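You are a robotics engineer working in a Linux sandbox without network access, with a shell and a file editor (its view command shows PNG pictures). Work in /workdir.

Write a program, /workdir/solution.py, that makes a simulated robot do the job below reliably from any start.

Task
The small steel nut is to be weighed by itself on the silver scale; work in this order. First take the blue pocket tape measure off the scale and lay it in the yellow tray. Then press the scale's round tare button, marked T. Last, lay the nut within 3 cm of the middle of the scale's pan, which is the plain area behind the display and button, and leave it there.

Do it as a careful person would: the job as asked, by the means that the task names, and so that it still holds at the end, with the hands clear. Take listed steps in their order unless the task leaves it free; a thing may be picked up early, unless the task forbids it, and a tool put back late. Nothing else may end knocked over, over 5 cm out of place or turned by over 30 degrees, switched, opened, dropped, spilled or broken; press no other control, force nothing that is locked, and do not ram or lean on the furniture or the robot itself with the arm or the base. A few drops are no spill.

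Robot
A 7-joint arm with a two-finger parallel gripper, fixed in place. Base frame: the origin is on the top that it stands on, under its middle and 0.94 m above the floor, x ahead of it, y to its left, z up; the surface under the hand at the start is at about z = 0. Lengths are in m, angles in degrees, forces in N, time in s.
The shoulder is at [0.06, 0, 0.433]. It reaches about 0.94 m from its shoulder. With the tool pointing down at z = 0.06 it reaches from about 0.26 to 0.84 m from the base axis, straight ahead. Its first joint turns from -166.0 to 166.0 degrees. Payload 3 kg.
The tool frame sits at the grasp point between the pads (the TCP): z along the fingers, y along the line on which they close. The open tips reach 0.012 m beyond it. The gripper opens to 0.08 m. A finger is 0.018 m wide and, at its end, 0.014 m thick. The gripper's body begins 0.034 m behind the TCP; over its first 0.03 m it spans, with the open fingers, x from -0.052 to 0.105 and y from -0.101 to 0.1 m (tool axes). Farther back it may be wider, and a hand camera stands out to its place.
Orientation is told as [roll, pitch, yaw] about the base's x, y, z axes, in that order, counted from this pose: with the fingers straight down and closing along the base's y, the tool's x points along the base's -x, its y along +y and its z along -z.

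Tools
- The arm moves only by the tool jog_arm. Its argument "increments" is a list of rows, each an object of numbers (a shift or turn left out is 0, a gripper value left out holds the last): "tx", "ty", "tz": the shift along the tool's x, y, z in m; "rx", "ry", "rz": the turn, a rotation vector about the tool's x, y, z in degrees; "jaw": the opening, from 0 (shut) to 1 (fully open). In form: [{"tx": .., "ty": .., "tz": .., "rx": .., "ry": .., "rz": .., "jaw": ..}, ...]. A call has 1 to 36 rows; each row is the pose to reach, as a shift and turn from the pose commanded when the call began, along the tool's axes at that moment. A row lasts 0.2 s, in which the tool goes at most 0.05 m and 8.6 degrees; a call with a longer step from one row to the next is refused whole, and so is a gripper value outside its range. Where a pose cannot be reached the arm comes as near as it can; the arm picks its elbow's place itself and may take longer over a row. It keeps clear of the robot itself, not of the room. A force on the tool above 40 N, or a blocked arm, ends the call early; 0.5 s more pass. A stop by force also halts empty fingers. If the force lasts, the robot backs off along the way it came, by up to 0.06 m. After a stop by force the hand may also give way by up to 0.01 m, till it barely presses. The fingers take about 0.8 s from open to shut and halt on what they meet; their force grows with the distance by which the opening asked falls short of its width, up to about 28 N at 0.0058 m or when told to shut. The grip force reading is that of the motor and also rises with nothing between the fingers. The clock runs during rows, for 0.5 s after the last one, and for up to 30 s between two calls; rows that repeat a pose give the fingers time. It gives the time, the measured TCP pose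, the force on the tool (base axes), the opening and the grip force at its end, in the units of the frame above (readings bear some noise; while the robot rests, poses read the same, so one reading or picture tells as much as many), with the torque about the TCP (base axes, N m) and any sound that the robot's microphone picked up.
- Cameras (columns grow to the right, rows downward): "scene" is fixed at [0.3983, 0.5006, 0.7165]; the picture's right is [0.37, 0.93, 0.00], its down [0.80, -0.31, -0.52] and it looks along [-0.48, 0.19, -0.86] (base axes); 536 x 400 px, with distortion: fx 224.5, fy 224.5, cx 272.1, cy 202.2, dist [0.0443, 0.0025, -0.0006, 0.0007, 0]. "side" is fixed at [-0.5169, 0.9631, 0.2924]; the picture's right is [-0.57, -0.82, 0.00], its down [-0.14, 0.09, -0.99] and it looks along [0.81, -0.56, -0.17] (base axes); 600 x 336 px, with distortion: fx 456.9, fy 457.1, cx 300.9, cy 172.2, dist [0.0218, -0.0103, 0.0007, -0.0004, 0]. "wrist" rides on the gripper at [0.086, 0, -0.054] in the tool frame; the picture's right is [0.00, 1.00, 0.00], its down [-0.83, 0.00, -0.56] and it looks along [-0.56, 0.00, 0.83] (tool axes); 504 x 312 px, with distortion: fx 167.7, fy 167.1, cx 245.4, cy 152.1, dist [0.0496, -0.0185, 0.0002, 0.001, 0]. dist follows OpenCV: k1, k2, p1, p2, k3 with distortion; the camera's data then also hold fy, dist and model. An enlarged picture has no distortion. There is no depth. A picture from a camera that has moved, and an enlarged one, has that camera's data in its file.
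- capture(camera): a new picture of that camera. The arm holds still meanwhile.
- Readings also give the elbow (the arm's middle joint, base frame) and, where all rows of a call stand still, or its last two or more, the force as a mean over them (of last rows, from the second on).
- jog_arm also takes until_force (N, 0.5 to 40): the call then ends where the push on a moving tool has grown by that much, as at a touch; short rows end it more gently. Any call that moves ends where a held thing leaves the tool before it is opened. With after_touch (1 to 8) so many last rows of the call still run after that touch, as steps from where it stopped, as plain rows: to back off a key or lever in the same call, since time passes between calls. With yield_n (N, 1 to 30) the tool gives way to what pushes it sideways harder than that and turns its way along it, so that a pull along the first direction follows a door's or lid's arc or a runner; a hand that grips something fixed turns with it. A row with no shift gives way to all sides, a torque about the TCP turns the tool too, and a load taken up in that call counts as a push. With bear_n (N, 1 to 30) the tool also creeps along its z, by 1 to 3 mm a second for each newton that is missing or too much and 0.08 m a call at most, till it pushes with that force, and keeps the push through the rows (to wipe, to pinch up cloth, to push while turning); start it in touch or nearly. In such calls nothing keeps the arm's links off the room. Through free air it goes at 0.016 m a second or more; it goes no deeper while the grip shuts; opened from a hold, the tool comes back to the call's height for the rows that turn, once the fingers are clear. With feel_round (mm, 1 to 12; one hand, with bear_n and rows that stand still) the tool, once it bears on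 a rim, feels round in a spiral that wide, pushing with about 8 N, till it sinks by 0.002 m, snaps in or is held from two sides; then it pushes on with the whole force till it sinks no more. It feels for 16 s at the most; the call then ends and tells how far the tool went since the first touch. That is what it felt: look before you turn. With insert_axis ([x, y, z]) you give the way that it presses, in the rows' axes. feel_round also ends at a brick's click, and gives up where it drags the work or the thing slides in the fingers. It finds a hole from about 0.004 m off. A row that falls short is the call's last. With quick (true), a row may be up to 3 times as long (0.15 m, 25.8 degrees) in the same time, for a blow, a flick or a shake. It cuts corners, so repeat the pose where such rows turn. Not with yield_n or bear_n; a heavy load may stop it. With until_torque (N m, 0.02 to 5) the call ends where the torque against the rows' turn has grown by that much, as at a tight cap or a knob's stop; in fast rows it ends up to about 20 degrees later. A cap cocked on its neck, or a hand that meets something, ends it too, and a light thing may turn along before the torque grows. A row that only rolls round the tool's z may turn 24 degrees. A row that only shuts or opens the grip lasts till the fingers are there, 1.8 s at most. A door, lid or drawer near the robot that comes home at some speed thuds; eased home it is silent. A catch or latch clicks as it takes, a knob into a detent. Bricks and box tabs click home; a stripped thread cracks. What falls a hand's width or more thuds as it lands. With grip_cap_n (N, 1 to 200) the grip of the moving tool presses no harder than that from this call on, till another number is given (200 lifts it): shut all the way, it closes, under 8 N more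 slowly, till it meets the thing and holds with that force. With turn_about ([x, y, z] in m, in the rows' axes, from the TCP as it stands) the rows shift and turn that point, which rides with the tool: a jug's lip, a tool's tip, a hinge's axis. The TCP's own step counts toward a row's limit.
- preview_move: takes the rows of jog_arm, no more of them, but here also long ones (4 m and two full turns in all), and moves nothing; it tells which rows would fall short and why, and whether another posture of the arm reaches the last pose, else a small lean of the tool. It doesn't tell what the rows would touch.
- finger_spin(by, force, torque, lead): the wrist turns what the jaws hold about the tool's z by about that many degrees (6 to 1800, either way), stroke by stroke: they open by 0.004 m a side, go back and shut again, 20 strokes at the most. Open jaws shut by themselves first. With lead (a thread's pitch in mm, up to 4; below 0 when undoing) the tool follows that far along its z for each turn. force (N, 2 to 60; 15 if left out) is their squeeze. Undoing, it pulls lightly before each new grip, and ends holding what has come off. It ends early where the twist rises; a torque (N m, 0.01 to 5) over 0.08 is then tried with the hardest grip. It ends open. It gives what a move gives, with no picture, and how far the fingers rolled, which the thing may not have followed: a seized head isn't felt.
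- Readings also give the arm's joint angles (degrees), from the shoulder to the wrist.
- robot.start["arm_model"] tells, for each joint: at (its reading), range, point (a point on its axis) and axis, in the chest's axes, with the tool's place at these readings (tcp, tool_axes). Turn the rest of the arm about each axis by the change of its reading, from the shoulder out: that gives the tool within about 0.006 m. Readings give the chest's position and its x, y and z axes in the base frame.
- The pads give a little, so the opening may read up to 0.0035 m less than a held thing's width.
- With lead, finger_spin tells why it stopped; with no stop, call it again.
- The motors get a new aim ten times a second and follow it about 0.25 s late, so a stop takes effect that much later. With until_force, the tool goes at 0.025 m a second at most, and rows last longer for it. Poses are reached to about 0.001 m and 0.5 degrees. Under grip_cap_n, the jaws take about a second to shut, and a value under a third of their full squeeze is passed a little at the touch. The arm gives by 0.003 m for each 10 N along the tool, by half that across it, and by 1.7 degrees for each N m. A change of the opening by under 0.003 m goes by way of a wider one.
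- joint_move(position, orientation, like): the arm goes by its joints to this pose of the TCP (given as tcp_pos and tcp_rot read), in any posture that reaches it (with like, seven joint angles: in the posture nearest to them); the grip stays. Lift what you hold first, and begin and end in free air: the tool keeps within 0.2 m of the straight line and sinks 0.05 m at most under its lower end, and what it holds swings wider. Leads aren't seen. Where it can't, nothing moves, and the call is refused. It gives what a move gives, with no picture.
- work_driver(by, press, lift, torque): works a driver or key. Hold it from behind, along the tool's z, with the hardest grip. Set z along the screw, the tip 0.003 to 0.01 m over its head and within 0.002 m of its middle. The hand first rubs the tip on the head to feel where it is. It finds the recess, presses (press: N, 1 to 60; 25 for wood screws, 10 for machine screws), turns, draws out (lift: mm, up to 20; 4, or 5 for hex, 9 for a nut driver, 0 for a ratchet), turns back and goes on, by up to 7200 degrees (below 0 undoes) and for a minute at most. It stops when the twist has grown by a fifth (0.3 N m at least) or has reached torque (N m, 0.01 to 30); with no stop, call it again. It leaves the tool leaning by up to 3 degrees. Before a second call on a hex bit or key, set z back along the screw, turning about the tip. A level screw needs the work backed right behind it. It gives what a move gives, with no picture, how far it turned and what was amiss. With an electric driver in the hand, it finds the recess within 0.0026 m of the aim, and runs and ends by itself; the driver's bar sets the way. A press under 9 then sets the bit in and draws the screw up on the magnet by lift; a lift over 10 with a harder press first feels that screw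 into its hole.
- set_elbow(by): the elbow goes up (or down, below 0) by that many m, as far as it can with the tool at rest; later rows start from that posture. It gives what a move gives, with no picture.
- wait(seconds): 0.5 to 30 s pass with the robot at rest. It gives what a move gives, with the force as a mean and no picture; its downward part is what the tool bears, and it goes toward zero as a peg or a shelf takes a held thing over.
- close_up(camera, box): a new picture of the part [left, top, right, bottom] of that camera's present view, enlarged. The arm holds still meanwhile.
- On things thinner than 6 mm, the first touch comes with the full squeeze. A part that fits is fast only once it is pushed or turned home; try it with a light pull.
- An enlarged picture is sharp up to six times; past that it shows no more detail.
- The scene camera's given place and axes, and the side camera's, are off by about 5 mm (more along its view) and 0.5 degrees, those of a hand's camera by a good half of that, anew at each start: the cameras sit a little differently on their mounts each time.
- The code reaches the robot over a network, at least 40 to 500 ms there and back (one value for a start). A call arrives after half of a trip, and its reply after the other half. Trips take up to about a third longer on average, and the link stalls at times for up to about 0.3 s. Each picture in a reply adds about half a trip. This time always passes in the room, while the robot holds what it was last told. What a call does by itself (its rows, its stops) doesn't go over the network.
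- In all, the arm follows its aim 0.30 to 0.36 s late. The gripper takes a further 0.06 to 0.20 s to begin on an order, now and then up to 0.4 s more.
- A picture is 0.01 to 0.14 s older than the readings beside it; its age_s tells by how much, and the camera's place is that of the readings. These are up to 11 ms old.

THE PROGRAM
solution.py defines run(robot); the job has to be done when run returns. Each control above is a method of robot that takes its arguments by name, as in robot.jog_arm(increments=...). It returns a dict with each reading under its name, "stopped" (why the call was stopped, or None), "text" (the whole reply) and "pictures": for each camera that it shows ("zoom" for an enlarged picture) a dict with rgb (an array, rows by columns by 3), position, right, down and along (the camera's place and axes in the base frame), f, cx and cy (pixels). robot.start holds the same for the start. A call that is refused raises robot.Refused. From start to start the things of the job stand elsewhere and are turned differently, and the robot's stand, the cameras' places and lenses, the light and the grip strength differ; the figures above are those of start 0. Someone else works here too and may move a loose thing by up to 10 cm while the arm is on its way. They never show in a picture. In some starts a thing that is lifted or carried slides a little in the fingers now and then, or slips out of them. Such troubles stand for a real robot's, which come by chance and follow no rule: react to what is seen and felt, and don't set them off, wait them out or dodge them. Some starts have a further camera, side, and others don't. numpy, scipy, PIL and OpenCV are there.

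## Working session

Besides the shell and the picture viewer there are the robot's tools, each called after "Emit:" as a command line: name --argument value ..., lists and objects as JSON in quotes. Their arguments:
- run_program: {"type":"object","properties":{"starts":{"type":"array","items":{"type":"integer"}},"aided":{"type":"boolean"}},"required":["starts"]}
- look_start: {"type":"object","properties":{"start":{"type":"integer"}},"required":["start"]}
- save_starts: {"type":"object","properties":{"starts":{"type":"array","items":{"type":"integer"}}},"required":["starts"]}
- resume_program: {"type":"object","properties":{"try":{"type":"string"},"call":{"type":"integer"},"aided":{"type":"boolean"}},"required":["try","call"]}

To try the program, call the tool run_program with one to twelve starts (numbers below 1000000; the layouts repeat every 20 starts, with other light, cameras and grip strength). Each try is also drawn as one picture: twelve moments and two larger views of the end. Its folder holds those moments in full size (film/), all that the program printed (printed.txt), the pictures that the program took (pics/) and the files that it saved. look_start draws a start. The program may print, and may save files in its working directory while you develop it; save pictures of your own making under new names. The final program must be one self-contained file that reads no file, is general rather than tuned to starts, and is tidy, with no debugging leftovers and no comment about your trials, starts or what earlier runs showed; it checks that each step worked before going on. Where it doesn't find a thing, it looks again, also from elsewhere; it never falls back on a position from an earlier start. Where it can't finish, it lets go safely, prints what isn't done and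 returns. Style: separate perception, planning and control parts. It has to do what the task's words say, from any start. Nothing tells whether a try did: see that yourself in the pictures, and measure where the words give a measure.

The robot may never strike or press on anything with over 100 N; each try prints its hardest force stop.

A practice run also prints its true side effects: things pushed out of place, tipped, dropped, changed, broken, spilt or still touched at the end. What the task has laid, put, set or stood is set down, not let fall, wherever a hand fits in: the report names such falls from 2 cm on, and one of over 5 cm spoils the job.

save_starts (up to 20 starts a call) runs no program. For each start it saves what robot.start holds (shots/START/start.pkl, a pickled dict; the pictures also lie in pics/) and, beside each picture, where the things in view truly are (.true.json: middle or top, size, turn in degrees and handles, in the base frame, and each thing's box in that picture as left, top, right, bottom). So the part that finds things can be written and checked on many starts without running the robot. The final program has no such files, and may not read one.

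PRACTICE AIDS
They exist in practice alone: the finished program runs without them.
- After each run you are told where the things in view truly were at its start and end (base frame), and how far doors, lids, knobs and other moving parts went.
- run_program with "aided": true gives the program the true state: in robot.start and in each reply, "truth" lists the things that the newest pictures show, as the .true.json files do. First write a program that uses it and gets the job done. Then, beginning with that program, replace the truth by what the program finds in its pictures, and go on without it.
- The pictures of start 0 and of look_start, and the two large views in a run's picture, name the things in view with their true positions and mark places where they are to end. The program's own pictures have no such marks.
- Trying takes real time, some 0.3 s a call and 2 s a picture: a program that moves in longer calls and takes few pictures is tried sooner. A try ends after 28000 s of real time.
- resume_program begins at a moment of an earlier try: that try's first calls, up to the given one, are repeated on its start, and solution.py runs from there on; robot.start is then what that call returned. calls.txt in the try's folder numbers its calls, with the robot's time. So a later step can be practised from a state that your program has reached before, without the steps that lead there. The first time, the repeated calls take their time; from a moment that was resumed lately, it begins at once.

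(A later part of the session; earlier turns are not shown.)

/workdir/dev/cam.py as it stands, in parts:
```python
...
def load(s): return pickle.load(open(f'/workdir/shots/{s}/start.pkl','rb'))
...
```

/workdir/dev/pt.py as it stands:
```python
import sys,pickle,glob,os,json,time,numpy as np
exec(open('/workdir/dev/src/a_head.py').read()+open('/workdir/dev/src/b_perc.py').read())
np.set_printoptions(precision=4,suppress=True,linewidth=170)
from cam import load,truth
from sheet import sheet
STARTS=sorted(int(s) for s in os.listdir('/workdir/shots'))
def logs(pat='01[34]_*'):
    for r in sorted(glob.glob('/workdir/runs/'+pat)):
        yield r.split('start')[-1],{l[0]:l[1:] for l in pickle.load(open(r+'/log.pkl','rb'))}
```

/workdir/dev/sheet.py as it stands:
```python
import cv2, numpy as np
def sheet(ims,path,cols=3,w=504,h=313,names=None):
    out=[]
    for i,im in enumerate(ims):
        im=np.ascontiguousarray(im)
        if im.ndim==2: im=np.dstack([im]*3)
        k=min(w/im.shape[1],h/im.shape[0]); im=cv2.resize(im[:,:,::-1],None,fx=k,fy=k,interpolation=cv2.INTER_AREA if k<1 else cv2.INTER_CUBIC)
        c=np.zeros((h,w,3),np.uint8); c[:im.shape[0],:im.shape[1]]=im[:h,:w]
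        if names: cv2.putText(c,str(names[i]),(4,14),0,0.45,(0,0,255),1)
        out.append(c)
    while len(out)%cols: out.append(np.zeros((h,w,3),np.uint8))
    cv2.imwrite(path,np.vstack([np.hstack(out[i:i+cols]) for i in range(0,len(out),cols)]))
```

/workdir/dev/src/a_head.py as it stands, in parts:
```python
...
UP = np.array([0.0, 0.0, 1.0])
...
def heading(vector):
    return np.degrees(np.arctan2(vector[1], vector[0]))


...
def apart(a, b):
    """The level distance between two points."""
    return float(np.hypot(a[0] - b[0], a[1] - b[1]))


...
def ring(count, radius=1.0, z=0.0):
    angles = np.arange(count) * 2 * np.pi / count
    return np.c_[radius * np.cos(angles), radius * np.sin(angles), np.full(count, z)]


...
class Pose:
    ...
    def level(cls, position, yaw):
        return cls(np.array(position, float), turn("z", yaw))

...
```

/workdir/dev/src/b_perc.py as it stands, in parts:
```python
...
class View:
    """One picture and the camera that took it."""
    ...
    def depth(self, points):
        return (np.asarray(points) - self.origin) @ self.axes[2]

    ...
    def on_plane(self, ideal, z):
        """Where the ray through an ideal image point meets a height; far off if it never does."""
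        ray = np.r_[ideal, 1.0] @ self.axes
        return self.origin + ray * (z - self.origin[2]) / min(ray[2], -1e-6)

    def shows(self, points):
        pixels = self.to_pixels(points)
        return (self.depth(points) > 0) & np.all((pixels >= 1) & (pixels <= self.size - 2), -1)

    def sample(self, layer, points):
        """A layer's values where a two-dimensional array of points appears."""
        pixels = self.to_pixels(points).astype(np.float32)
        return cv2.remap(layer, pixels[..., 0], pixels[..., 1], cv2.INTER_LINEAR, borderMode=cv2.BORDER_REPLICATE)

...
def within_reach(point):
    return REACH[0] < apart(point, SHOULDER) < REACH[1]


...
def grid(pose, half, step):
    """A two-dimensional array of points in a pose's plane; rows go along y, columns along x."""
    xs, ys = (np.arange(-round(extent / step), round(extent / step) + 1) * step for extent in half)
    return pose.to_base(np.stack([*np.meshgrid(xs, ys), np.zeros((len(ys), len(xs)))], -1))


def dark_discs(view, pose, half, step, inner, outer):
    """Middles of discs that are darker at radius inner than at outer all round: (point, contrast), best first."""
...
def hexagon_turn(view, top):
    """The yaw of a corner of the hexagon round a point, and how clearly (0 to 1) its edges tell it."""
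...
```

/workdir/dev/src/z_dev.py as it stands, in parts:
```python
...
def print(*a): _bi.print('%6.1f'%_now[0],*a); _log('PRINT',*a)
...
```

Emit:
run_program --starts '[0,1,3,4,7,8,10,11,13,14,16,153]' --aided true

```text
start 0: the program ran to its end; ended at 24 s after 23 calls; force stops 0; side effects: none; picture: runs/016_start0/film.png
truly, at the start (base frame, m): pocket tape measure middle [0.335, 0.679, 0.034], turned -135.0 degrees; yellow to test tray top [0.044, 0.46, 0.002], turned -53.0 degrees; parts scale tare button middle [0.225, 0.715, 0.019], slid to -0.0 (shut 0.0, open 0.002); nut middle [0.163, 0.658, 0.004], turned -135.0 degrees; parts scale pan top [0.338, 0.68, 0.018], turned -135.0 degrees; yellow tray middle [0.044, 0.46, 0.018], turned -53.0 degrees
truly, at the end (base frame, m): pocket tape measure middle [0.335, 0.679, 0.034], turned -135.0 degrees; yellow to test tray top [0.044, 0.46, 0.002], turned -53.0 degrees; parts scale tare button middle [0.225, 0.715, 0.019], slid to -0.0 (shut 0.0, open 0.002); nut middle [0.163, 0.658, 0.004], turned -135.0 degrees; parts scale pan top [0.338, 0.68, 0.018], turned -135.0 degrees; work glove middle [0.343, 0.465, 0.011]; paper towel roll middle [0.375, 0.24, 0.105], turned -135.0 degrees; yellow tray middle [0.044, 0.46, 0.018], turned -53.0 degrees; parts scale middle [0.325, 0.693, 0.009], turned -135.0 degrees
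truly, parts that move: parts scale tare button slides from 0 (shut) to 2 (open) mm: -0 at the start, -0 to -0 on the way, -0 at the end
  19.9 calls 23 pics 12 previews 0 real 37 cpu 1

start 1: the program ran to its end; ended at 9 s after 15 calls; force stops 0; side effects: none; picture: runs/016_start1/film.png
truly, at the start (base frame, m): pocket tape measure middle [0.441, 0.643, 0.034], turned -135.0 degrees; yellow to test tray top [0.189, 0.259, 0.002], turned -171.0 degrees; parts scale tare button middle [0.331, 0.68, 0.019], slid to -0.0 (shut 0.0, open 0.002); nut middle [0.269, 0.622, 0.004], turned -135.0 degrees; parts scale pan top [0.444, 0.645, 0.018], turned -135.0 degrees; yellow tray middle [0.189, 0.259, 0.018], turned -171.0 degrees
truly, at the end (base frame, m): pocket tape measure middle [0.441, 0.643, 0.034], turned -135.0 degrees; yellow to test tray top [0.189, 0.259, 0.002], turned -171.0 degrees; parts scale tare button middle [0.331, 0.68, 0.019], slid to -0.0 (shut 0.0, open 0.002); nut middle [0.269, 0.622, 0.004], turned -135.0 degrees; parts scale pan top [0.444, 0.645, 0.018], turned -135.0 degrees; work glove middle [0.449, 0.43, 0.011]; paper towel roll middle [0.481, 0.204, 0.105], turned -135.0 degrees; yellow tray middle [0.189, 0.259, 0.018], turned -171.0 degrees; parts scale middle [0.431, 0.658, 0.009], turned -135.0 degrees
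truly, parts that move: parts scale tare button slides from 0 (shut) to 2 (open) mm: -0 at the start, -0 to -0 on the way, -0 at the end
   6.8 calls 15 pics 12 previews 0 real 20 cpu 1

start 3: the program ran to its end; ended at 15 s after 15 calls; force stops 0; side effects: none; picture: runs/016_start3/film.png
truly, at the start (base frame, m): pocket tape measure middle [0.406, 0.608, 0.034], turned -135.0 degrees; yellow to test tray top [0.159, 0.292, 0.002], turned 79.0 degrees; parts scale tare button middle [0.296, 0.644, 0.019], slid to -0.0 (shut 0.0, open 0.002); nut middle [0.233, 0.587, 0.004], turned -135.0 degrees; parts scale pan top [0.409, 0.61, 0.018], turned -135.0 degrees; yellow tray middle [0.159, 0.292, 0.018], turned 79.0 degrees
truly, at the end (base frame, m): pocket tape measure middle [0.406, 0.608, 0.034], turned -135.0 degrees; yellow to test tray top [0.159, 0.292, 0.002], turned 79.0 degrees; parts scale tare button middle [0.296, 0.644, 0.019], slid to -0.0 (shut 0.0, open 0.002); nut middle [0.233, 0.587, 0.004], turned -135.0 degrees; parts scale pan top [0.409, 0.61, 0.018], turned -135.0 degrees; work glove middle [0.414, 0.395, 0.011]; paper towel roll middle [0.445, 0.169, 0.105], turned -135.0 degrees; parts scale middle [0.396, 0.622, 0.009], turned -135.0 degrees; yellow tray middle [0.159, 0.292, 0.018], turned 79.0 degrees
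truly, parts that move: parts scale tare button slides from 0 (shut) to 2 (open) mm: -0 at the start, -0 to -0 on the way, -0 at the end
   8.8 calls 15 pics 12 previews 0 real 24 cpu 1

start 4: the program ran to its end; ended at 7 s after 15 calls; force stops 0; side effects: none; picture: runs/016_start4/film.png
truly, at the start (base frame, m): pocket tape measure middle [0.405, 0.608, 0.034], turned -135.0 degrees; yellow to test tray top [0.035, 0.397, 0.002], turned 98.0 degrees; parts scale tare button middle [0.296, 0.644, 0.019], slid to -0.0 (shut 0.0, open 0.002); nut middle [0.233, 0.587, 0.004], turned -135.0 degrees; parts scale pan top [0.408, 0.61, 0.018], turned -135.0 degrees; yellow tray middle [0.035, 0.397, 0.018], turned 98.0 degrees
truly, at the end (base frame, m): pocket tape measure middle [0.405, 0.608, 0.034], turned -135.0 degrees; yellow to test tray top [0.035, 0.397, 0.002], turned 98.0 degrees; parts scale tare button middle [0.296, 0.644, 0.019], slid to -0.0 (shut 0.0, open 0.002); nut middle [0.233, 0.587, 0.004], turned -135.0 degrees; parts scale pan top [0.408, 0.61, 0.018], turned -135.0 degrees; work glove middle [0.414, 0.395, 0.011]; paper towel roll middle [0.445, 0.169, 0.105], turned -135.0 degrees; parts scale middle [0.396, 0.622, 0.009], turned -135.0 degrees; yellow tray middle [0.035, 0.397, 0.018], turned 98.0 degrees
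truly, parts that move: parts scale tare button slides from 0 (shut) to 2 (open) mm: -0 at the start, -0 to -0 on the way, -0 at the end
   6.0 calls 15 pics 12 previews 0 real 21 cpu 1

start 7: the program ran to its end; ended at 8 s after 15 calls; force stops 0; side effects: none; picture: runs/016_start7/film.png
truly, at the start (base frame, m): pocket tape measure middle [0.335, 0.608, 0.034], turned -135.0 degrees; yellow to test tray top [-0.006, 0.352, 0.002], turned -34.0 degrees; parts scale tare button middle [0.225, 0.644, 0.019], slid to -0.0 (shut 0.0, open 0.002); nut middle [0.163, 0.587, 0.004], turned -135.0 degrees; parts scale pan top [0.338, 0.61, 0.018], turned -135.0 degrees; parts scale middle [0.325, 0.622, 0.009], turned -135.0 degrees; yellow tray middle [-0.006, 0.352, 0.018], turned -34.0 degrees; work glove middle [0.343, 0.395, 0.011]
truly, at the end (base frame, m): pocket tape measure middle [0.335, 0.608, 0.034], turned -135.0 degrees; yellow to test tray top [-0.006, 0.352, 0.002], turned -34.0 degrees; parts scale tare button middle [0.225, 0.644, 0.019], slid to -0.0 (shut 0.0, open 0.002); nut middle [0.163, 0.587, 0.004], turned -135.0 degrees; parts scale pan top [0.338, 0.61, 0.018], turned -135.0 degrees; work glove middle [0.343, 0.395, 0.011]; paper towel roll middle [0.375, 0.169, 0.105], turned -135.0 degrees; parts scale middle [0.325, 0.622, 0.009], turned -135.0 degrees; yellow tray middle [-0.006, 0.352, 0.018], turned -34.0 degrees
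truly, parts that move: parts scale tare button slides from 0 (shut) to 2 (open) mm: -0 at the start, -0 to -0 on the way, -0 at the end
   7.2 calls 15 pics 12 previews 0 real 21 cpu 1

start 8: the program ran to its end; ended at 8 s after 15 calls; force stops 0; side effects: none; picture: runs/016_start8/film.png
truly, at the start (base frame, m): pocket tape measure middle [0.37, 0.714, 0.034], turned -135.0 degrees; yellow to test tray top [0.163, 0.348, 0.002], turned -114.0 degrees; parts scale tare button middle [0.261, 0.75, 0.019], slid to -0.0 (shut 0.0, open 0.002); nut middle [0.198, 0.693, 0.004], turned -135.0 degrees; parts scale pan top [0.373, 0.716, 0.018], turned -135.0 degrees; paper towel roll middle [0.41, 0.275, 0.105], turned -135.0 degrees; long cardboard box middle [0.576, 0.209, 0.068], turned -143.0 degrees; laptop lead middle [0.593, 0.392, 0.005]; right monitor screen middle [0.74, 0.163, 0.402], turned to 2.9 degrees (shut -4.0, open 14.0); right monitor middle [0.755, 0.144, 0.172], turned -142.0 degrees; laptop power supply middle [0.29, 0.092, 0.014], turned -135.0 degrees; work glove middle [0.378, 0.501, 0.011]; yellow tray middle [0.163, 0.348, 0.018], turned -114.0 degrees; fuse carton middle [0.46, -0.177, 0.208], turned -140.0 degrees; pack of surface wipes middle [0.315, -0.074, 0.027], turned -131.0 degrees
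truly, at the end (base frame, m): pocket tape measure middle [0.37, 0.714, 0.034], turned -135.0 degrees; yellow to test tray top [0.163, 0.348, 0.002], turned -114.0 degrees; parts scale tare button middle [0.261, 0.75, 0.019], slid to -0.0 (shut 0.0, open 0.002); nut middle [0.198, 0.693, 0.004], turned -135.0 degrees; parts scale pan top [0.373, 0.716, 0.018], turned -135.0 degrees; paper towel roll middle [0.41, 0.275, 0.105], turned -135.0 degrees; work glove middle [0.378, 0.501, 0.011]; yellow tray middle [0.163, 0.348, 0.018], turned -114.0 degrees
truly, parts that move: parts scale tare button slides from 0 (shut) to 2 (open) mm: -0 at the start, -0 to -0 on the way, -0 at the end; right monitor screen turns from -4 (shut) to 14 (open) degrees: 2.9 at the start, 2.9 to 2.9 on the way, 2.9 at the end
   6.6 calls 15 pics 12 previews 0 real 19 cpu 1

start 10: the program ran to its end; ended at 16 s after 15 calls; force stops 0; side effects: none; picture: runs/016_start10/film.png
truly, at the start (base frame, m): pocket tape measure middle [0.405, 0.608, 0.034], turned -135.0 degrees; yellow to test tray top [0.019, 0.366, 0.002], turned -153.0 degrees; parts scale tare button middle [0.296, 0.644, 0.019], slid to -0.0 (shut 0.0, open 0.002); nut middle [0.233, 0.587, 0.004], turned -135.0 degrees; parts scale pan top [0.408, 0.61, 0.018], turned -135.0 degrees; paper towel roll middle [0.445, 0.169, 0.105], turned -135.0 degrees; long cardboard box middle [0.612, 0.103, 0.068], turned -143.0 degrees; work glove middle [0.414, 0.395, 0.011]; laptop lead middle [0.628, 0.286, 0.005]; right monitor screen middle [0.776, 0.057, 0.402], turned to 2.9 degrees (shut -4.0, open 14.0); laptop power supply middle [0.325, -0.014, 0.014], turned -135.0 degrees; right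 monitor middle [0.79, 0.038, 0.172], turned -142.0 degrees; parts scale middle [0.396, 0.622, 0.009], turned -135.0 degrees
truly, at the end (base frame, m): pocket tape measure middle [0.405, 0.608, 0.034], turned -135.0 degrees; yellow to test tray top [0.019, 0.366, 0.002], turned -153.0 degrees; parts scale tare button middle [0.296, 0.644, 0.019], slid to -0.0 (shut 0.0, open 0.002); nut middle [0.233, 0.587, 0.004], turned -135.0 degrees; parts scale pan top [0.408, 0.61, 0.018], turned -135.0 degrees; work glove middle [0.414, 0.395, 0.011]; paper towel roll middle [0.445, 0.169, 0.105], turned -135.0 degrees; parts scale middle [0.396, 0.622, 0.009], turned -135.0 degrees
truly, parts that move: parts scale tare button slides from 0 (shut) to 2 (open) mm: -0 at the start, -0 to -0 on the way, -0 at the end; right monitor screen turns from -4 (shut) to 14 (open) degrees: 2.9 at the start, 2.9 to 2.9 on the way, 2.9 at the end
   8.7 calls 15 pics 12 previews 0 real 29 cpu 1

start 11: the program ran to its end; ended at 7 s after 15 calls; force stops 0; side effects: none; picture: runs/016_start11/film.png
truly, at the start (base frame, m): pocket tape measure middle [0.717, 0.193, 0.034], turned 180.0 degrees; yellow to test tray top [0.214, 0.297, 0.002], turned -26.0 degrees; parts scale tare button middle [0.665, 0.296, 0.019], slid to -0.0 (shut 0.0, open 0.002); nut middle [0.58, 0.3, 0.004], turned 180.0 degrees; parts scale pan top [0.72, 0.192, 0.018], turned 180.0 degrees; work glove middle [0.572, 0.036, 0.011]; parts scale middle [0.72, 0.21, 0.009], turned 180.0 degrees; pull-out desk tray middle [0.66, 0.149, -0.099], slid to 0.0 (shut 0.0, open 0.25); yellow tray middle [0.214, 0.297, 0.018], turned -26.0 degrees; paper towel roll middle [0.434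, -0.146, 0.105], turned 180.0 degrees
truly, at the end (base frame, m): pocket tape measure middle [0.717, 0.193, 0.034], turned 180.0 degrees; yellow to test tray top [0.214, 0.297, 0.002], turned -26.0 degrees; parts scale tare button middle [0.665, 0.296, 0.019], slid to -0.0 (shut 0.0, open 0.002); nut middle [0.58, 0.3, 0.004], turned 180.0 degrees; parts scale pan top [0.72, 0.192, 0.018], turned 180.0 degrees; paper towel roll middle [0.434, -0.146, 0.105], turned 180.0 degrees; yellow tray middle [0.214, 0.297, 0.018], turned -26.0 degrees; work glove middle [0.572, 0.036, 0.011]
truly, parts that move: parts scale tare button slides from 0 (shut) to 2 (open) mm: -0 at the start, -0 to -0 on the way, -0 at the end; pull-out desk tray slides from 0 (shut) to 250 (open) mm: 0 at the start, 0 to 0 on the way, 0 at the end
   6.0 calls 15 pics 12 previews 0 real 18 cpu 1

start 13: the program ran to its end; ended at 7 s after 15 calls; force stops 0; side effects: none; picture: runs/016_start13/film.png
truly, at the start (base frame, m): pocket tape measure middle [0.37, 0.643, 0.034], turned -135.0 degrees; yellow to test tray top [0.014, 0.354, 0.002], turned 0.0 degrees; parts scale tare button middle [0.261, 0.68, 0.019], slid to -0.0 (shut 0.0, open 0.002); nut middle [0.198, 0.622, 0.004], turned -135.0 degrees; parts scale pan top [0.373, 0.645, 0.018], turned -135.0 degrees; paper towel roll middle [0.41, 0.204, 0.105], turned -135.0 degrees; long cardboard box middle [0.576, 0.138, 0.068], turned -143.0 degrees; right monitor screen middle [0.74, 0.093, 0.402], turned to 2.9 degrees (shut -4.0, open 14.0); laptop lead middle [0.593, 0.322, 0.005]; work glove middle [0.378, 0.43, 0.011]; right monitor middle [0.755, 0.073, 0.172], turned -142.0 degrees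; laptop power supply middle [0.29, 0.021, 0.014], turned -135.0 degrees
truly, at the end (base frame, m): pocket tape measure middle [0.37, 0.643, 0.034], turned -135.0 degrees; yellow to test tray top [0.014, 0.354, 0.002], turned 0.0 degrees; parts scale tare button middle [0.261, 0.68, 0.019], slid to -0.0 (shut 0.0, open 0.002); nut middle [0.198, 0.622, 0.004], turned -135.0 degrees; parts scale pan top [0.373, 0.645, 0.018], turned -135.0 degrees; work glove middle [0.378, 0.43, 0.011]; paper towel roll middle [0.41, 0.204, 0.105], turned -135.0 degrees; parts scale middle [0.36, 0.658, 0.009], turned -135.0 degrees; yellow tray middle [0.014, 0.354, 0.018], turned 0.0 degrees
truly, parts that move: parts scale tare button slides from 0 (shut) to 2 (open) mm: -0 at the start, -0 to -0 on the way, -0 at the end; right monitor screen turns from -4 (shut) to 14 (open) degrees: 2.9 at the start, 2.9 to 2.9 on the way, 2.9 at the end
   5.3 calls 15 pics 12 previews 0 real 16 cpu 1

start 14: the program ran to its end; ended at 8 s after 16 calls; force stops 0; side effects: none; picture: runs/016_start14/film.png
truly, at the start (base frame, m): pocket tape measure middle [0.667, 0.193, 0.034], turned 180.0 degrees; yellow to test tray top [0.179, 0.277, 0.002], turned -73.0 degrees; parts scale tare button middle [0.615, 0.296, 0.019], slid to -0.0 (shut 0.0, open 0.002); nut middle [0.53, 0.3, 0.004], turned 180.0 degrees; parts scale pan top [0.67, 0.192, 0.018], turned 180.0 degrees; work glove middle [0.522, 0.036, 0.011]; paper towel roll middle [0.384, -0.146, 0.105], turned 180.0 degrees; parts scale middle [0.67, 0.21, 0.009], turned 180.0 degrees; laptop lead middle [0.596, -0.192, 0.005]
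truly, at the end (base frame, m): pocket tape measure middle [0.667, 0.193, 0.034], turned 180.0 degrees; yellow to test tray top [0.179, 0.277, 0.002], turned -73.0 degrees; parts scale tare button middle [0.615, 0.296, 0.019], slid to -0.0 (shut 0.0, open 0.002); nut middle [0.53, 0.3, 0.004], turned 180.0 degrees; parts scale pan top [0.67, 0.192, 0.018], turned 180.0 degrees; paper towel roll middle [0.384, -0.146, 0.105], turned 180.0 degrees; work glove middle [0.522, 0.036, 0.011]
truly, parts that move: parts scale tare button slides from 0 (shut) to 2 (open) mm: -0 at the start, -0 to -0 on the way, -0 at the end
   6.4 calls 16 pics 13 previews 0 real 20 cpu 1

start 16: the program ran to its end; ended at 11 s after 15 calls; force stops 0; side effects: none; picture: runs/016_start16/film.png
truly, at the start (base frame, m): pocket tape measure middle [0.37, 0.643, 0.034], turned -135.0 degrees; yellow to test tray top [0.012, 0.38, 0.002], turned 36.0 degrees; parts scale tare button middle [0.261, 0.68, 0.019], slid to -0.0 (shut 0.0, open 0.002); nut middle [0.198, 0.622, 0.004], turned -135.0 degrees; parts scale pan top [0.373, 0.645, 0.018], turned -135.0 degrees; yellow tray middle [0.012, 0.38, 0.018], turned 36.0 degrees
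truly, at the end (base frame, m): pocket tape measure middle [0.37, 0.643, 0.034], turned -135.0 degrees; yellow to test tray top [0.012, 0.38, 0.002], turned 36.0 degrees; parts scale tare button middle [0.261, 0.68, 0.019], slid to -0.0 (shut 0.0, open 0.002); nut middle [0.198, 0.622, 0.004], turned -135.0 degrees; parts scale pan top [0.373, 0.645, 0.018], turned -135.0 degrees; work glove middle [0.378, 0.43, 0.011]; paper towel roll middle [0.41, 0.204, 0.105], turned -135.0 degrees; parts scale middle [0.36, 0.658, 0.009], turned -135.0 degrees; yellow tray middle [0.012, 0.38, 0.018], turned 36.0 degrees
truly, parts that move: parts scale tare button slides from 0 (shut) to 2 (open) mm: -0 at the start, -0 to -0 on the way, -0 at the end
   7.7 calls 15 pics 12 previews 0 real 21 cpu 1

start 153: the program ran to its end; ended at 10 s after 15 calls; force stops 0; side effects: none; picture: runs/016_start153/film.png
truly, at the start (base frame, m): pocket tape measure middle [0.37, 0.643, 0.034], turned -135.0 degrees; yellow to test tray top [0.014, 0.354, 0.002], turned 0.0 degrees; parts scale tare button middle [0.261, 0.68, 0.019], slid to -0.0 (shut 0.0, open 0.002); nut middle [0.198, 0.622, 0.004], turned -135.0 degrees; parts scale pan top [0.373, 0.645, 0.018], turned -135.0 degrees; yellow tray middle [0.014, 0.354, 0.018], turned 0.0 degrees; work glove middle [0.378, 0.43, 0.011]; paper towel roll middle [0.41, 0.204, 0.105], turned -135.0 degrees; parts scale middle [0.36, 0.658, 0.009], turned -135.0 degrees; pull-out desk tray middle [0.361, 0.572, -0.099], slid to 0.0 (shut 0.0, open 0.25)
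truly, at the end (base frame, m): pocket tape measure middle [0.37, 0.643, 0.034], turned -135.0 degrees; yellow to test tray top [0.014, 0.354, 0.002], turned 0.0 degrees; parts scale tare button middle [0.261, 0.68, 0.019], slid to -0.0 (shut 0.0, open 0.002); nut middle [0.198, 0.622, 0.004], turned -135.0 degrees; parts scale pan top [0.373, 0.645, 0.018], turned -135.0 degrees; work glove middle [0.378, 0.43, 0.011]; paper towel roll middle [0.41, 0.204, 0.105], turned -135.0 degrees; parts scale middle [0.36, 0.658, 0.009], turned -135.0 degrees
truly, parts that move: parts scale tare button slides from 0 (shut) to 2 (open) mm: -0 at the start, -0 to -0 on the way, -0 at the end; pull-out desk tray slides from 0 (shut) to 250 (open) mm: 0 at the start, 0 to 0 on the way, 0 at the end
   7.6 calls 15 pics 12 previews 0 real 23 cpu 1
```

```bash
cd /workdir/dev; cat >> pt.py <<'E'
def recs(pat):
    for r in sorted(glob.glob('/workdir/runs/'+pat+'_*')):
        if os.path.exists(r+'/rec.pkl'):
            for n,name,k,pic,T in pickle.load(open(r+'/rec.pkl','rb')):
                yield r.split('/')[-1].replace('start',''),n,k,pic,T
E
cat > t9.py <<'E'
from pt import *
ims=[];names=[]
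import collections
by=collections.defaultdict(list)
for s,n,k,pic,T in recs('016'): by[s].append((n,k,pic,T))
for s,L in by.items():
    T=L[-1][3]; nut=np.array(T['nut']['centre'])
    row=[]
    for n,k,pic,_ in L:
        v=View(pic)
        if not v.shows(nut): continue
        g=grid(Pose.level(nut+UP*0.004,heading(v.axes[0])),(0.03,0.03),0.0005)[::-1]
        row.append((v.sample(v.rgb,g).astype(np.uint8),'%s %s%.1f'%(s[4:],k['camera'][0],v.depth(nut)/v.focal[0]*1000)))
    row=row[:11]+[(np.zeros((9,9,3),np.uint8),'')]*(11-len(row))
    ims+=[r[0] for r in row]; names+=[r[1] for r in row]
sheet(ims,'v/a.png',11,121,121,names)
E
python t9.py
```

```text
(no output)
```

View /workdir/dev/v/a.png

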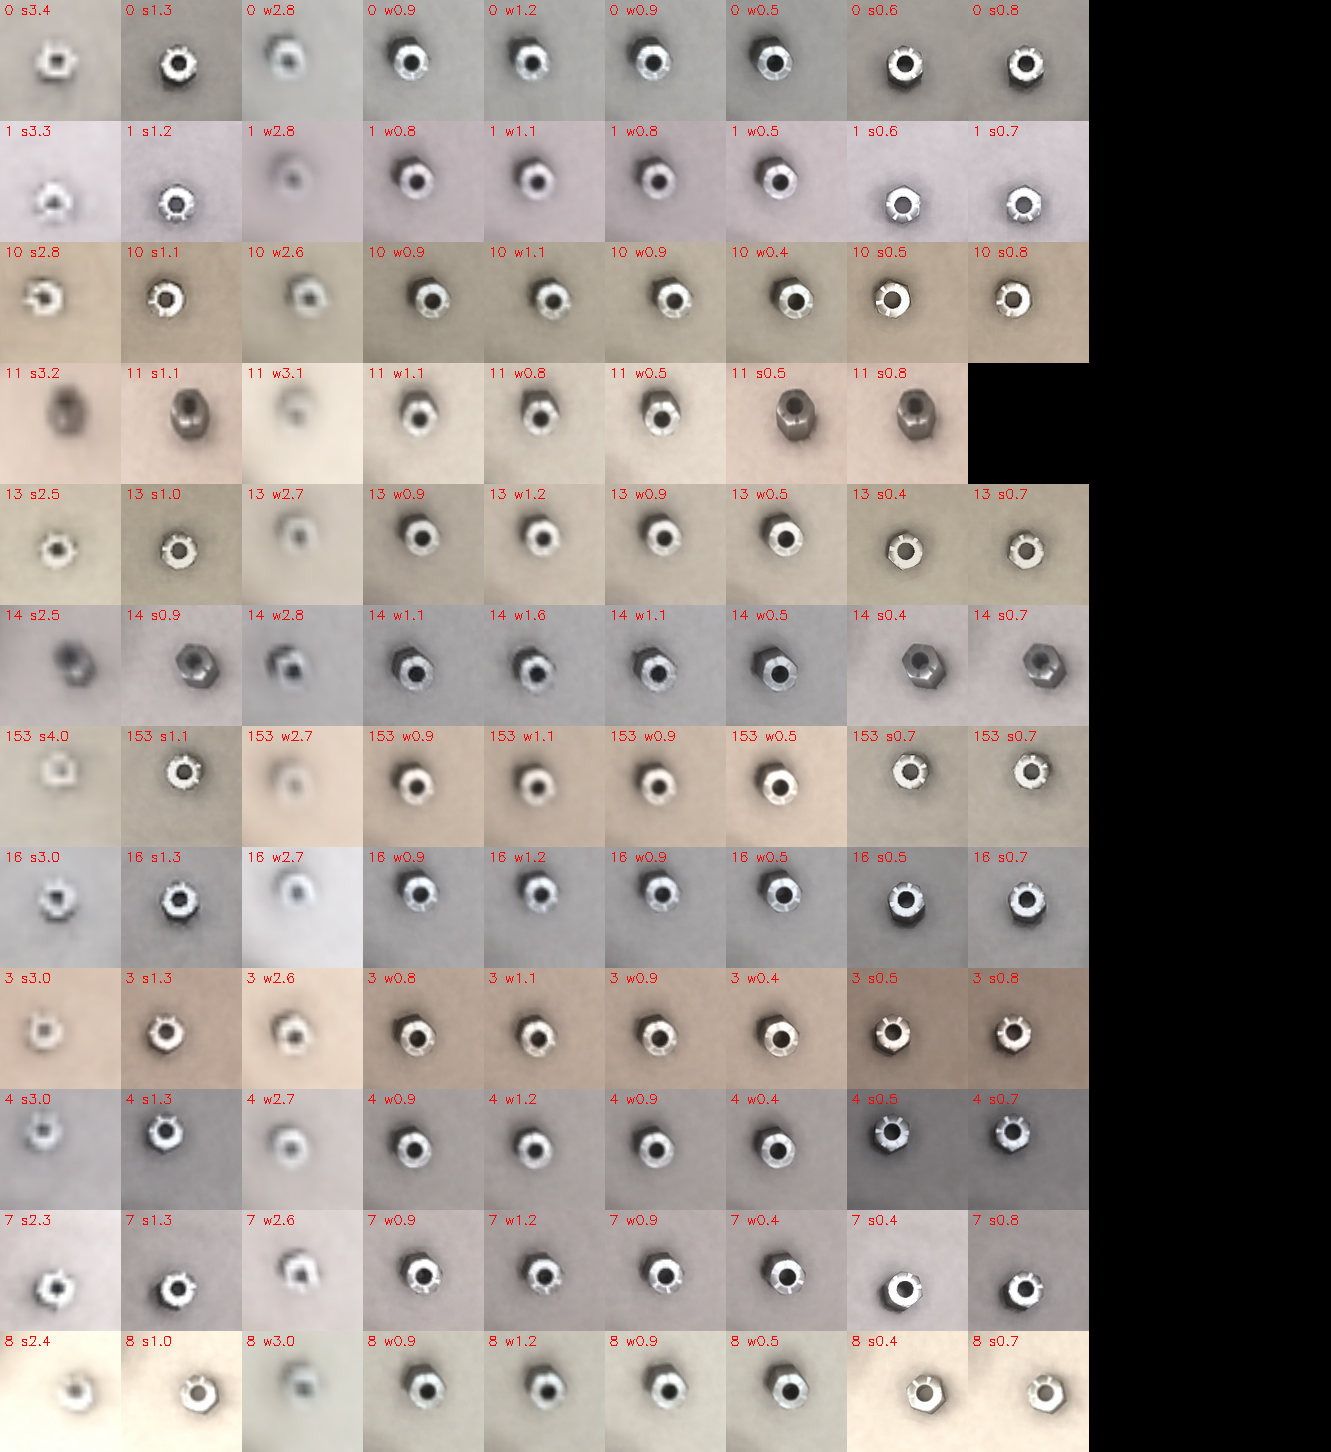

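```bash
cd /workdir/dev; cat > t10.py <<'E'
from pt import *
import collections
def feats(view,hole):
    radii=np.array([0.0015,0.003,0.0063,0.0105,0.016,0.019,0.022])
    pts=hole+radii[:,None,None]*ring(24)[None]
    L=view.sample(view.light,pts)
    ch=np.abs(np.array([np.median(view.sample(np.ascontiguousarray(c),pts)[2]) for c in view.chroma])).max()
    bore=L[:2].mean(); rg=L[2]; 
    c=np.percentile(rg,15)-np.percentile(L[:2],75)
    halo=np.median(rg-L[3])
    plain=np.median(np.abs(np.diff(L[4:],axis=0)))+np.median(np.abs(L[4:]-np.roll(L[4:],1,1)))
    plain2=np.percentile(np.abs(L[4:]-np.median(L[4:])),60)
    return c,halo,plain,plain2,ch,np.std(rg),np.median(rg)-np.median(L[4:])
items=[]
def allpics():
    last={}
    R=list(recs('016'))+list(recs('015'))
    for s,n,k,pic,T in R: last[s]=T
    for s,n,k,pic,T in R: yield s,n,k['camera'],pic,last[s]
    for s,L in logs():
        for k in ('nut_z','end_z','nut','end','over_z','button_z','tape_z'):
            if k in L: yield s,k,'wrist',L[k][0],L[k][3]
for s,n,cam,pic,T in allpics():
    v=View(pic); nut=np.array(T['nut']['centre'])
    z=nut[2]+0.004
    mid=v.on_plane(np.array([0,0.]),z)
    res=v.depth(mid)/v.focal[0]*1000
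    if res>1.7 or not within_reach(mid): continue
    half=min(0.35,res*0.3)
    for p,c in dark_discs(v,Pose.level(mid,0),(half,half),0.001 if res>0.4 else 0.0005,0.002,0.0063)[:12]:
        pos=apart(p,nut)<0.014
        g=grid(Pose.level(p,heading(v.axes[0])),(0.03,0.03),0.0005)[::-1]
        items.append(dict(s=s,n=n,cam=cam,pos=pos,c0=c,f=feats(v,p),hex=hexagon_turn(v,p)[1],im=v.sample(v.rgb,g).astype(np.uint8),res=res))
pickle.dump(items,open('/tmp/items.pkl','wb'))
E
python t10.py; cat > t11.py <<'E'
from pt import *
items=pickle.load(open('/tmp/items.pkl','rb'))
P=[i for i in items if i['pos'] and i['c0']>0.15]; N=[i for i in items if not i['pos']]
print(len(P),len(N))
for cam in('wrist','scene'):
    F=np.array([[i['c0'],*i['f'],i['hex']] for i in P if i['cam']==cam]); print(cam,len(F)); print(np.percentile(F,[0,5,50,95,100],axis=0))
F=np.array([[i['c0'],*i['f'],i['hex']] for i in N]);print(np.percentile(F,[0,5,50,95,100],axis=0))
sc=lambda i:min(i['f'][0],0.6)+min(i['f'][1],0.2)-3*i['f'][2]-2*max(0,i['f'][4]-0.1)
N.sort(key=lambda i:-sc(i)); P.sort(key=sc)
L=N[:24]+P[:24]
sheet([i['im'] for i in L],'v/a.png',12,121,121,['%.2f %.2f %.2f'%(sc(i),i['f'][0],i['f'][2]) for i in L])
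E
python t11.py
```

```text
143 2416
wrist 109
[[ 0.2349 -0.0817 -0.1465  0.02    0.0147  0.001   0.0682 -0.2072  0.0291]
 [ 0.2608 -0.0179 -0.1256  0.0258  0.0208  0.0026  0.0786 -0.1864  0.0821]
 [ 1.0054  0.6338  0.3193  0.0342  0.0456  0.0335  0.2014  0.1682  0.2977]
 [ 1.2983  1.0118  0.6094  0.0767  0.1465  0.0563  0.3121  0.3958  0.4327]
 [ 1.4945  1.2465  0.6984  0.1047  0.2533  0.0726  0.4541  0.4409  0.4885]]
scene 34
[[ 0.2502 -0.2988 -0.3329  0.0216  0.0172  0.0038  0.0268 -0.5209  0.0432]
 [ 0.4055  0.0365 -0.2869  0.0249  0.0184  0.0064  0.0525 -0.4902  0.0494]
 [ 0.7941  0.681   0.4345  0.0316  0.0279  0.041   0.1178  0.2658  0.1809]
 [ 1.3418  1.0707  0.6326  0.04    0.0357  0.0847  0.3947  0.4531  0.3306]
 [ 1.3846  1.1523  0.7174  0.0431  0.0472  0.1002  0.4265  0.4733  0.4654]]
[[ 0.0302 -1.1136 -0.599   0.0018  0.0008  0.0004  0.0209 -1.2558  0.0019]
 [ 0.1036 -0.3813 -0.226   0.0202  0.033   0.0034  0.1237 -0.5665  0.0683]
 [ 0.3924 -0.037  -0.0802  0.0667  0.1656  0.0257  0.3116 -0.1168  0.3994]
 [ 0.706   0.2653  0.0569  0.2117  0.6061  0.3938  0.6452  0.1675  0.8375]
 [ 1.2394  0.6333  0.447   0.3632  1.4562  1.5556  1.0027  0.6225  0.9918]]
```

View /workdir/dev/v/a.png

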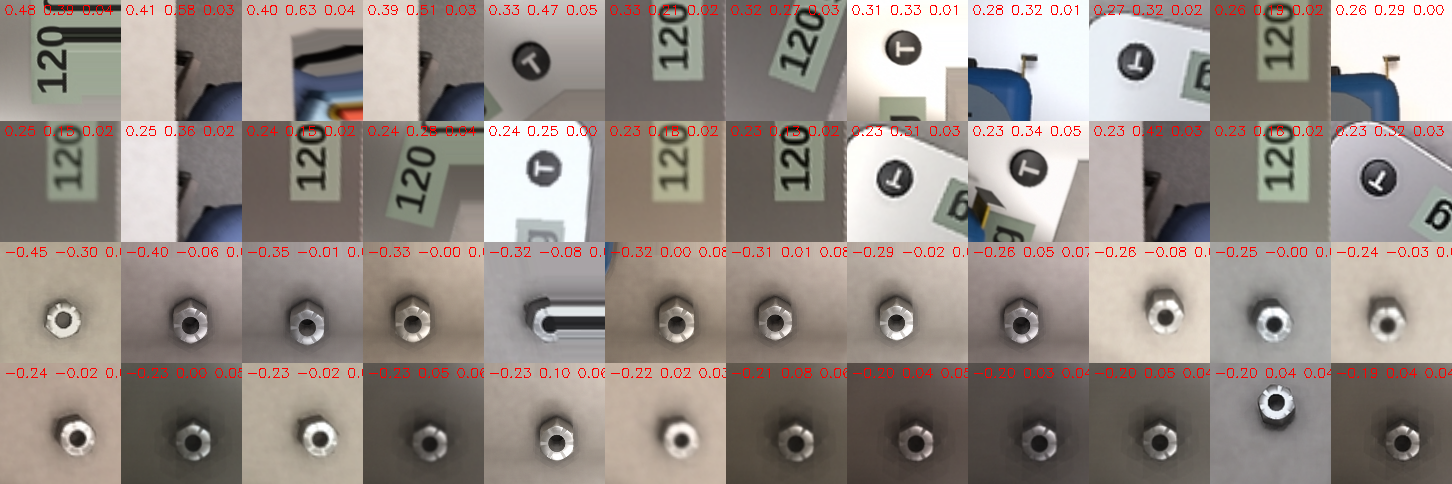

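```bash
cd /workdir/dev; cat > t11.py <<'E'
from pt import *
items=pickle.load(open('/tmp/items.pkl','rb'))
best={}
for i in items:
    if i['pos'] and i['c0']>best.get((i['s'],i['n']),{'c0':0})['c0']: best[(i['s'],i['n'])]=i
P=list(best.values()); N=[i for i in items if not i['pos']]
print(len(P),len(N))
for cam in('wrist','scene'):
    F=np.array([[i['c0'],*i['f'],i['hex']] for i in P if i['cam']==cam]); print(cam,len(F)); print(np.percentile(F,[0,5,50,95,100],axis=0))
sc=lambda i:min(i['f'][0],0.7)+min(i['f'][1],0.2)-1.5*i['f'][3]
N.sort(key=lambda i:-sc(i)); P.sort(key=sc)
L=N[:12]+P[:24]
for i in L: print(i['pos'],i['s'],i['n'],i['cam'],'%.2f'%sc(i),np.array([i['c0'],*i['f'],i['hex'],i['res']]).round(2))
sheet([i['im'] for i in L],'v/a.png',12,121,121,['%.2f %.2f %.2f'%(sc(i),i['f'][0],i['f'][3]) for i in L])
E
python t11.py
```

```text
104 2416
wrist 76
[[ 0.4169  0.1929  0.0688  0.02    0.0324  0.017   0.0682 -0.015   0.1272]
 [ 0.7662  0.3271  0.1904  0.0255  0.034   0.026   0.0751  0.0564  0.2171]
 [ 1.1171  0.8087  0.4131  0.0331  0.0455  0.0373  0.1323  0.2413  0.3335]
 [ 1.3088  1.0437  0.6365  0.0751  0.0814  0.0595  0.2619  0.4091  0.4342]
 [ 1.4945  1.2465  0.6984  0.1047  0.2533  0.0726  0.4541  0.4409  0.4844]]
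scene 28
[[ 0.2502 -0.2988 -0.3329  0.0216  0.0172  0.0082  0.0268 -0.5209  0.0432]
 [ 0.5103  0.2893 -0.3003  0.0245  0.0188  0.0176  0.0476 -0.4994  0.0494]
 [ 0.8472  0.7509  0.4452  0.0306  0.0293  0.0443  0.1043  0.3088  0.1809]
 [ 1.3571  1.1009  0.6336  0.0341  0.0342  0.0878  0.1829  0.454   0.3193]
 [ 1.3846  1.1523  0.7174  0.0355  0.0472  0.1002  0.2241  0.4733  0.3481]]
False 9 tape_z wrist 0.52 [0.51 0.39 0.24 0.04 0.05 0.1  0.28 0.02 0.36 0.48]
False 19 over_z wrist 0.35 [0.39 0.21 0.21 0.02 0.04 0.12 0.2  0.39 0.29 1.12]
False 5 end_z wrist 0.32 [ 0.63  0.33 -0.    0.01  0.01  0.09  0.45 -0.12  0.38  0.64]
False 016_7 11 wrist 0.31 [0.47 0.27 0.17 0.03 0.08 0.11 0.22 0.23 0.38 0.94]
False 015_2 18 wrist 0.30 [0.82 0.47 0.01 0.05 0.11 0.02 0.41 0.03 0.14 0.46]
False 016_3 15 scene 0.29 [0.43 0.29 0.   0.   0.   0.11 0.08 0.   0.37 0.91]
False 016_4 15 scene 0.29 [ 0.47  0.32 -0.    0.01  0.02  0.05  0.11 -0.01  0.45  0.92]
False 5 over_z wrist 0.28 [0.36 0.19 0.17 0.02 0.05 0.12 0.16 0.31 0.35 1.12]
False 2 over_z wrist 0.27 [0.31 0.15 0.22 0.02 0.05 0.12 0.13 0.3  0.34 1.13]
False 15 over_z wrist 0.27 [0.44 0.15 0.18 0.02 0.04 0.12 0.21 0.34 0.35 1.13]
False 15 nut wrist 0.25 [ 1.04  0.45 -0.06  0.07  0.09  0.02  0.6  -0.19  0.72  0.91]
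False 6 over_z wrist 0.25 [0.51 0.13 0.25 0.02 0.05 0.12 0.24 0.32 0.4  1.13]
True 016_13 15 scene -0.38 [ 0.25 -0.3  -0.05  0.03  0.02  0.01  0.22 -0.09  0.32  1.1 ]
True 016_11 15 scene -0.06 [ 0.52  0.3  -0.33  0.03  0.02  0.02  0.17 -0.51  0.2   0.75]
True 016_14 4 scene 0.01 [ 0.51  0.28 -0.24  0.03  0.02  0.03  0.18 -0.37  0.3   1.22]
True 016_11 3 scene 0.02 [ 0.51  0.34 -0.27  0.03  0.03  0.02  0.12 -0.48  0.25  1.12]
True 016_11 14 scene 0.13 [ 0.57  0.49 -0.32  0.03  0.03  0.02  0.12 -0.52  0.26  0.53]
True 15 nut_z wrist 0.16 [0.86 0.29 0.53 0.09 0.22 0.05 0.28 0.33 0.48 0.18]
True 15 nut wrist 0.16 [0.62 0.34 0.45 0.1  0.25 0.05 0.27 0.37 0.13 0.91]
True 015_2 120 wrist 0.20 [ 0.48  0.25  0.07  0.05  0.08  0.03  0.13 -0.01  0.41  1.01]
True 015_2 82 wrist 0.30 [0.42 0.19 0.17 0.03 0.05 0.04 0.09 0.07 0.46 1.22]
True 2 end wrist 0.42 [0.72 0.29 0.48 0.03 0.05 0.03 0.23 0.31 0.26 1.28]
True 12 end wrist 0.52 [0.82 0.41 0.47 0.04 0.06 0.04 0.22 0.34 0.22 1.28]
True 5 end wrist 0.58 [0.78 0.45 0.47 0.03 0.05 0.03 0.23 0.31 0.29 1.29]
True 2 nut wrist 0.58 [0.99 0.49 0.49 0.06 0.07 0.05 0.19 0.28 0.3  0.9 ]
True 19 end wrist 0.59 [0.81 0.48 0.48 0.03 0.06 0.03 0.22 0.32 0.28 1.3 ]
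True 016_8 3 scene 0.60 [0.57 0.44 0.18 0.03 0.02 0.06 0.08 0.04 0.25 1.38]
True 6 end wrist 0.62 [0.87 0.51 0.57 0.04 0.06 0.03 0.26 0.36 0.29 1.27]
True 15 end wrist 0.63 [0.93 0.52 0.61 0.04 0.06 0.04 0.24 0.4  0.33 1.28]
True 016_153 9 wrist 0.66 [0.83 0.52 0.31 0.03 0.03 0.05 0.09 0.16 0.26 1.24]
True 17 nut_z wrist 0.67 [1.16 0.58 0.53 0.07 0.07 0.04 0.2  0.14 0.42 0.18]
True 016_8 15 scene 0.68 [0.61 0.53 0.25 0.04 0.03 0.06 0.07 0.08 0.35 1.06]
True 17 end wrist 0.69 [0.95 0.57 0.59 0.04 0.06 0.03 0.19 0.44 0.34 1.25]
True 2 nut_z wrist 0.69 [1.1  0.6  0.61 0.07 0.07 0.05 0.23 0.22 0.35 0.18]
True 19 nut wrist 0.72 [1.06 0.64 0.53 0.07 0.08 0.04 0.21 0.25 0.3  0.93]
True 016_11 8 wrist 0.72 [0.95 0.61 0.16 0.03 0.03 0.03 0.07 0.06 0.37 1.01]
```

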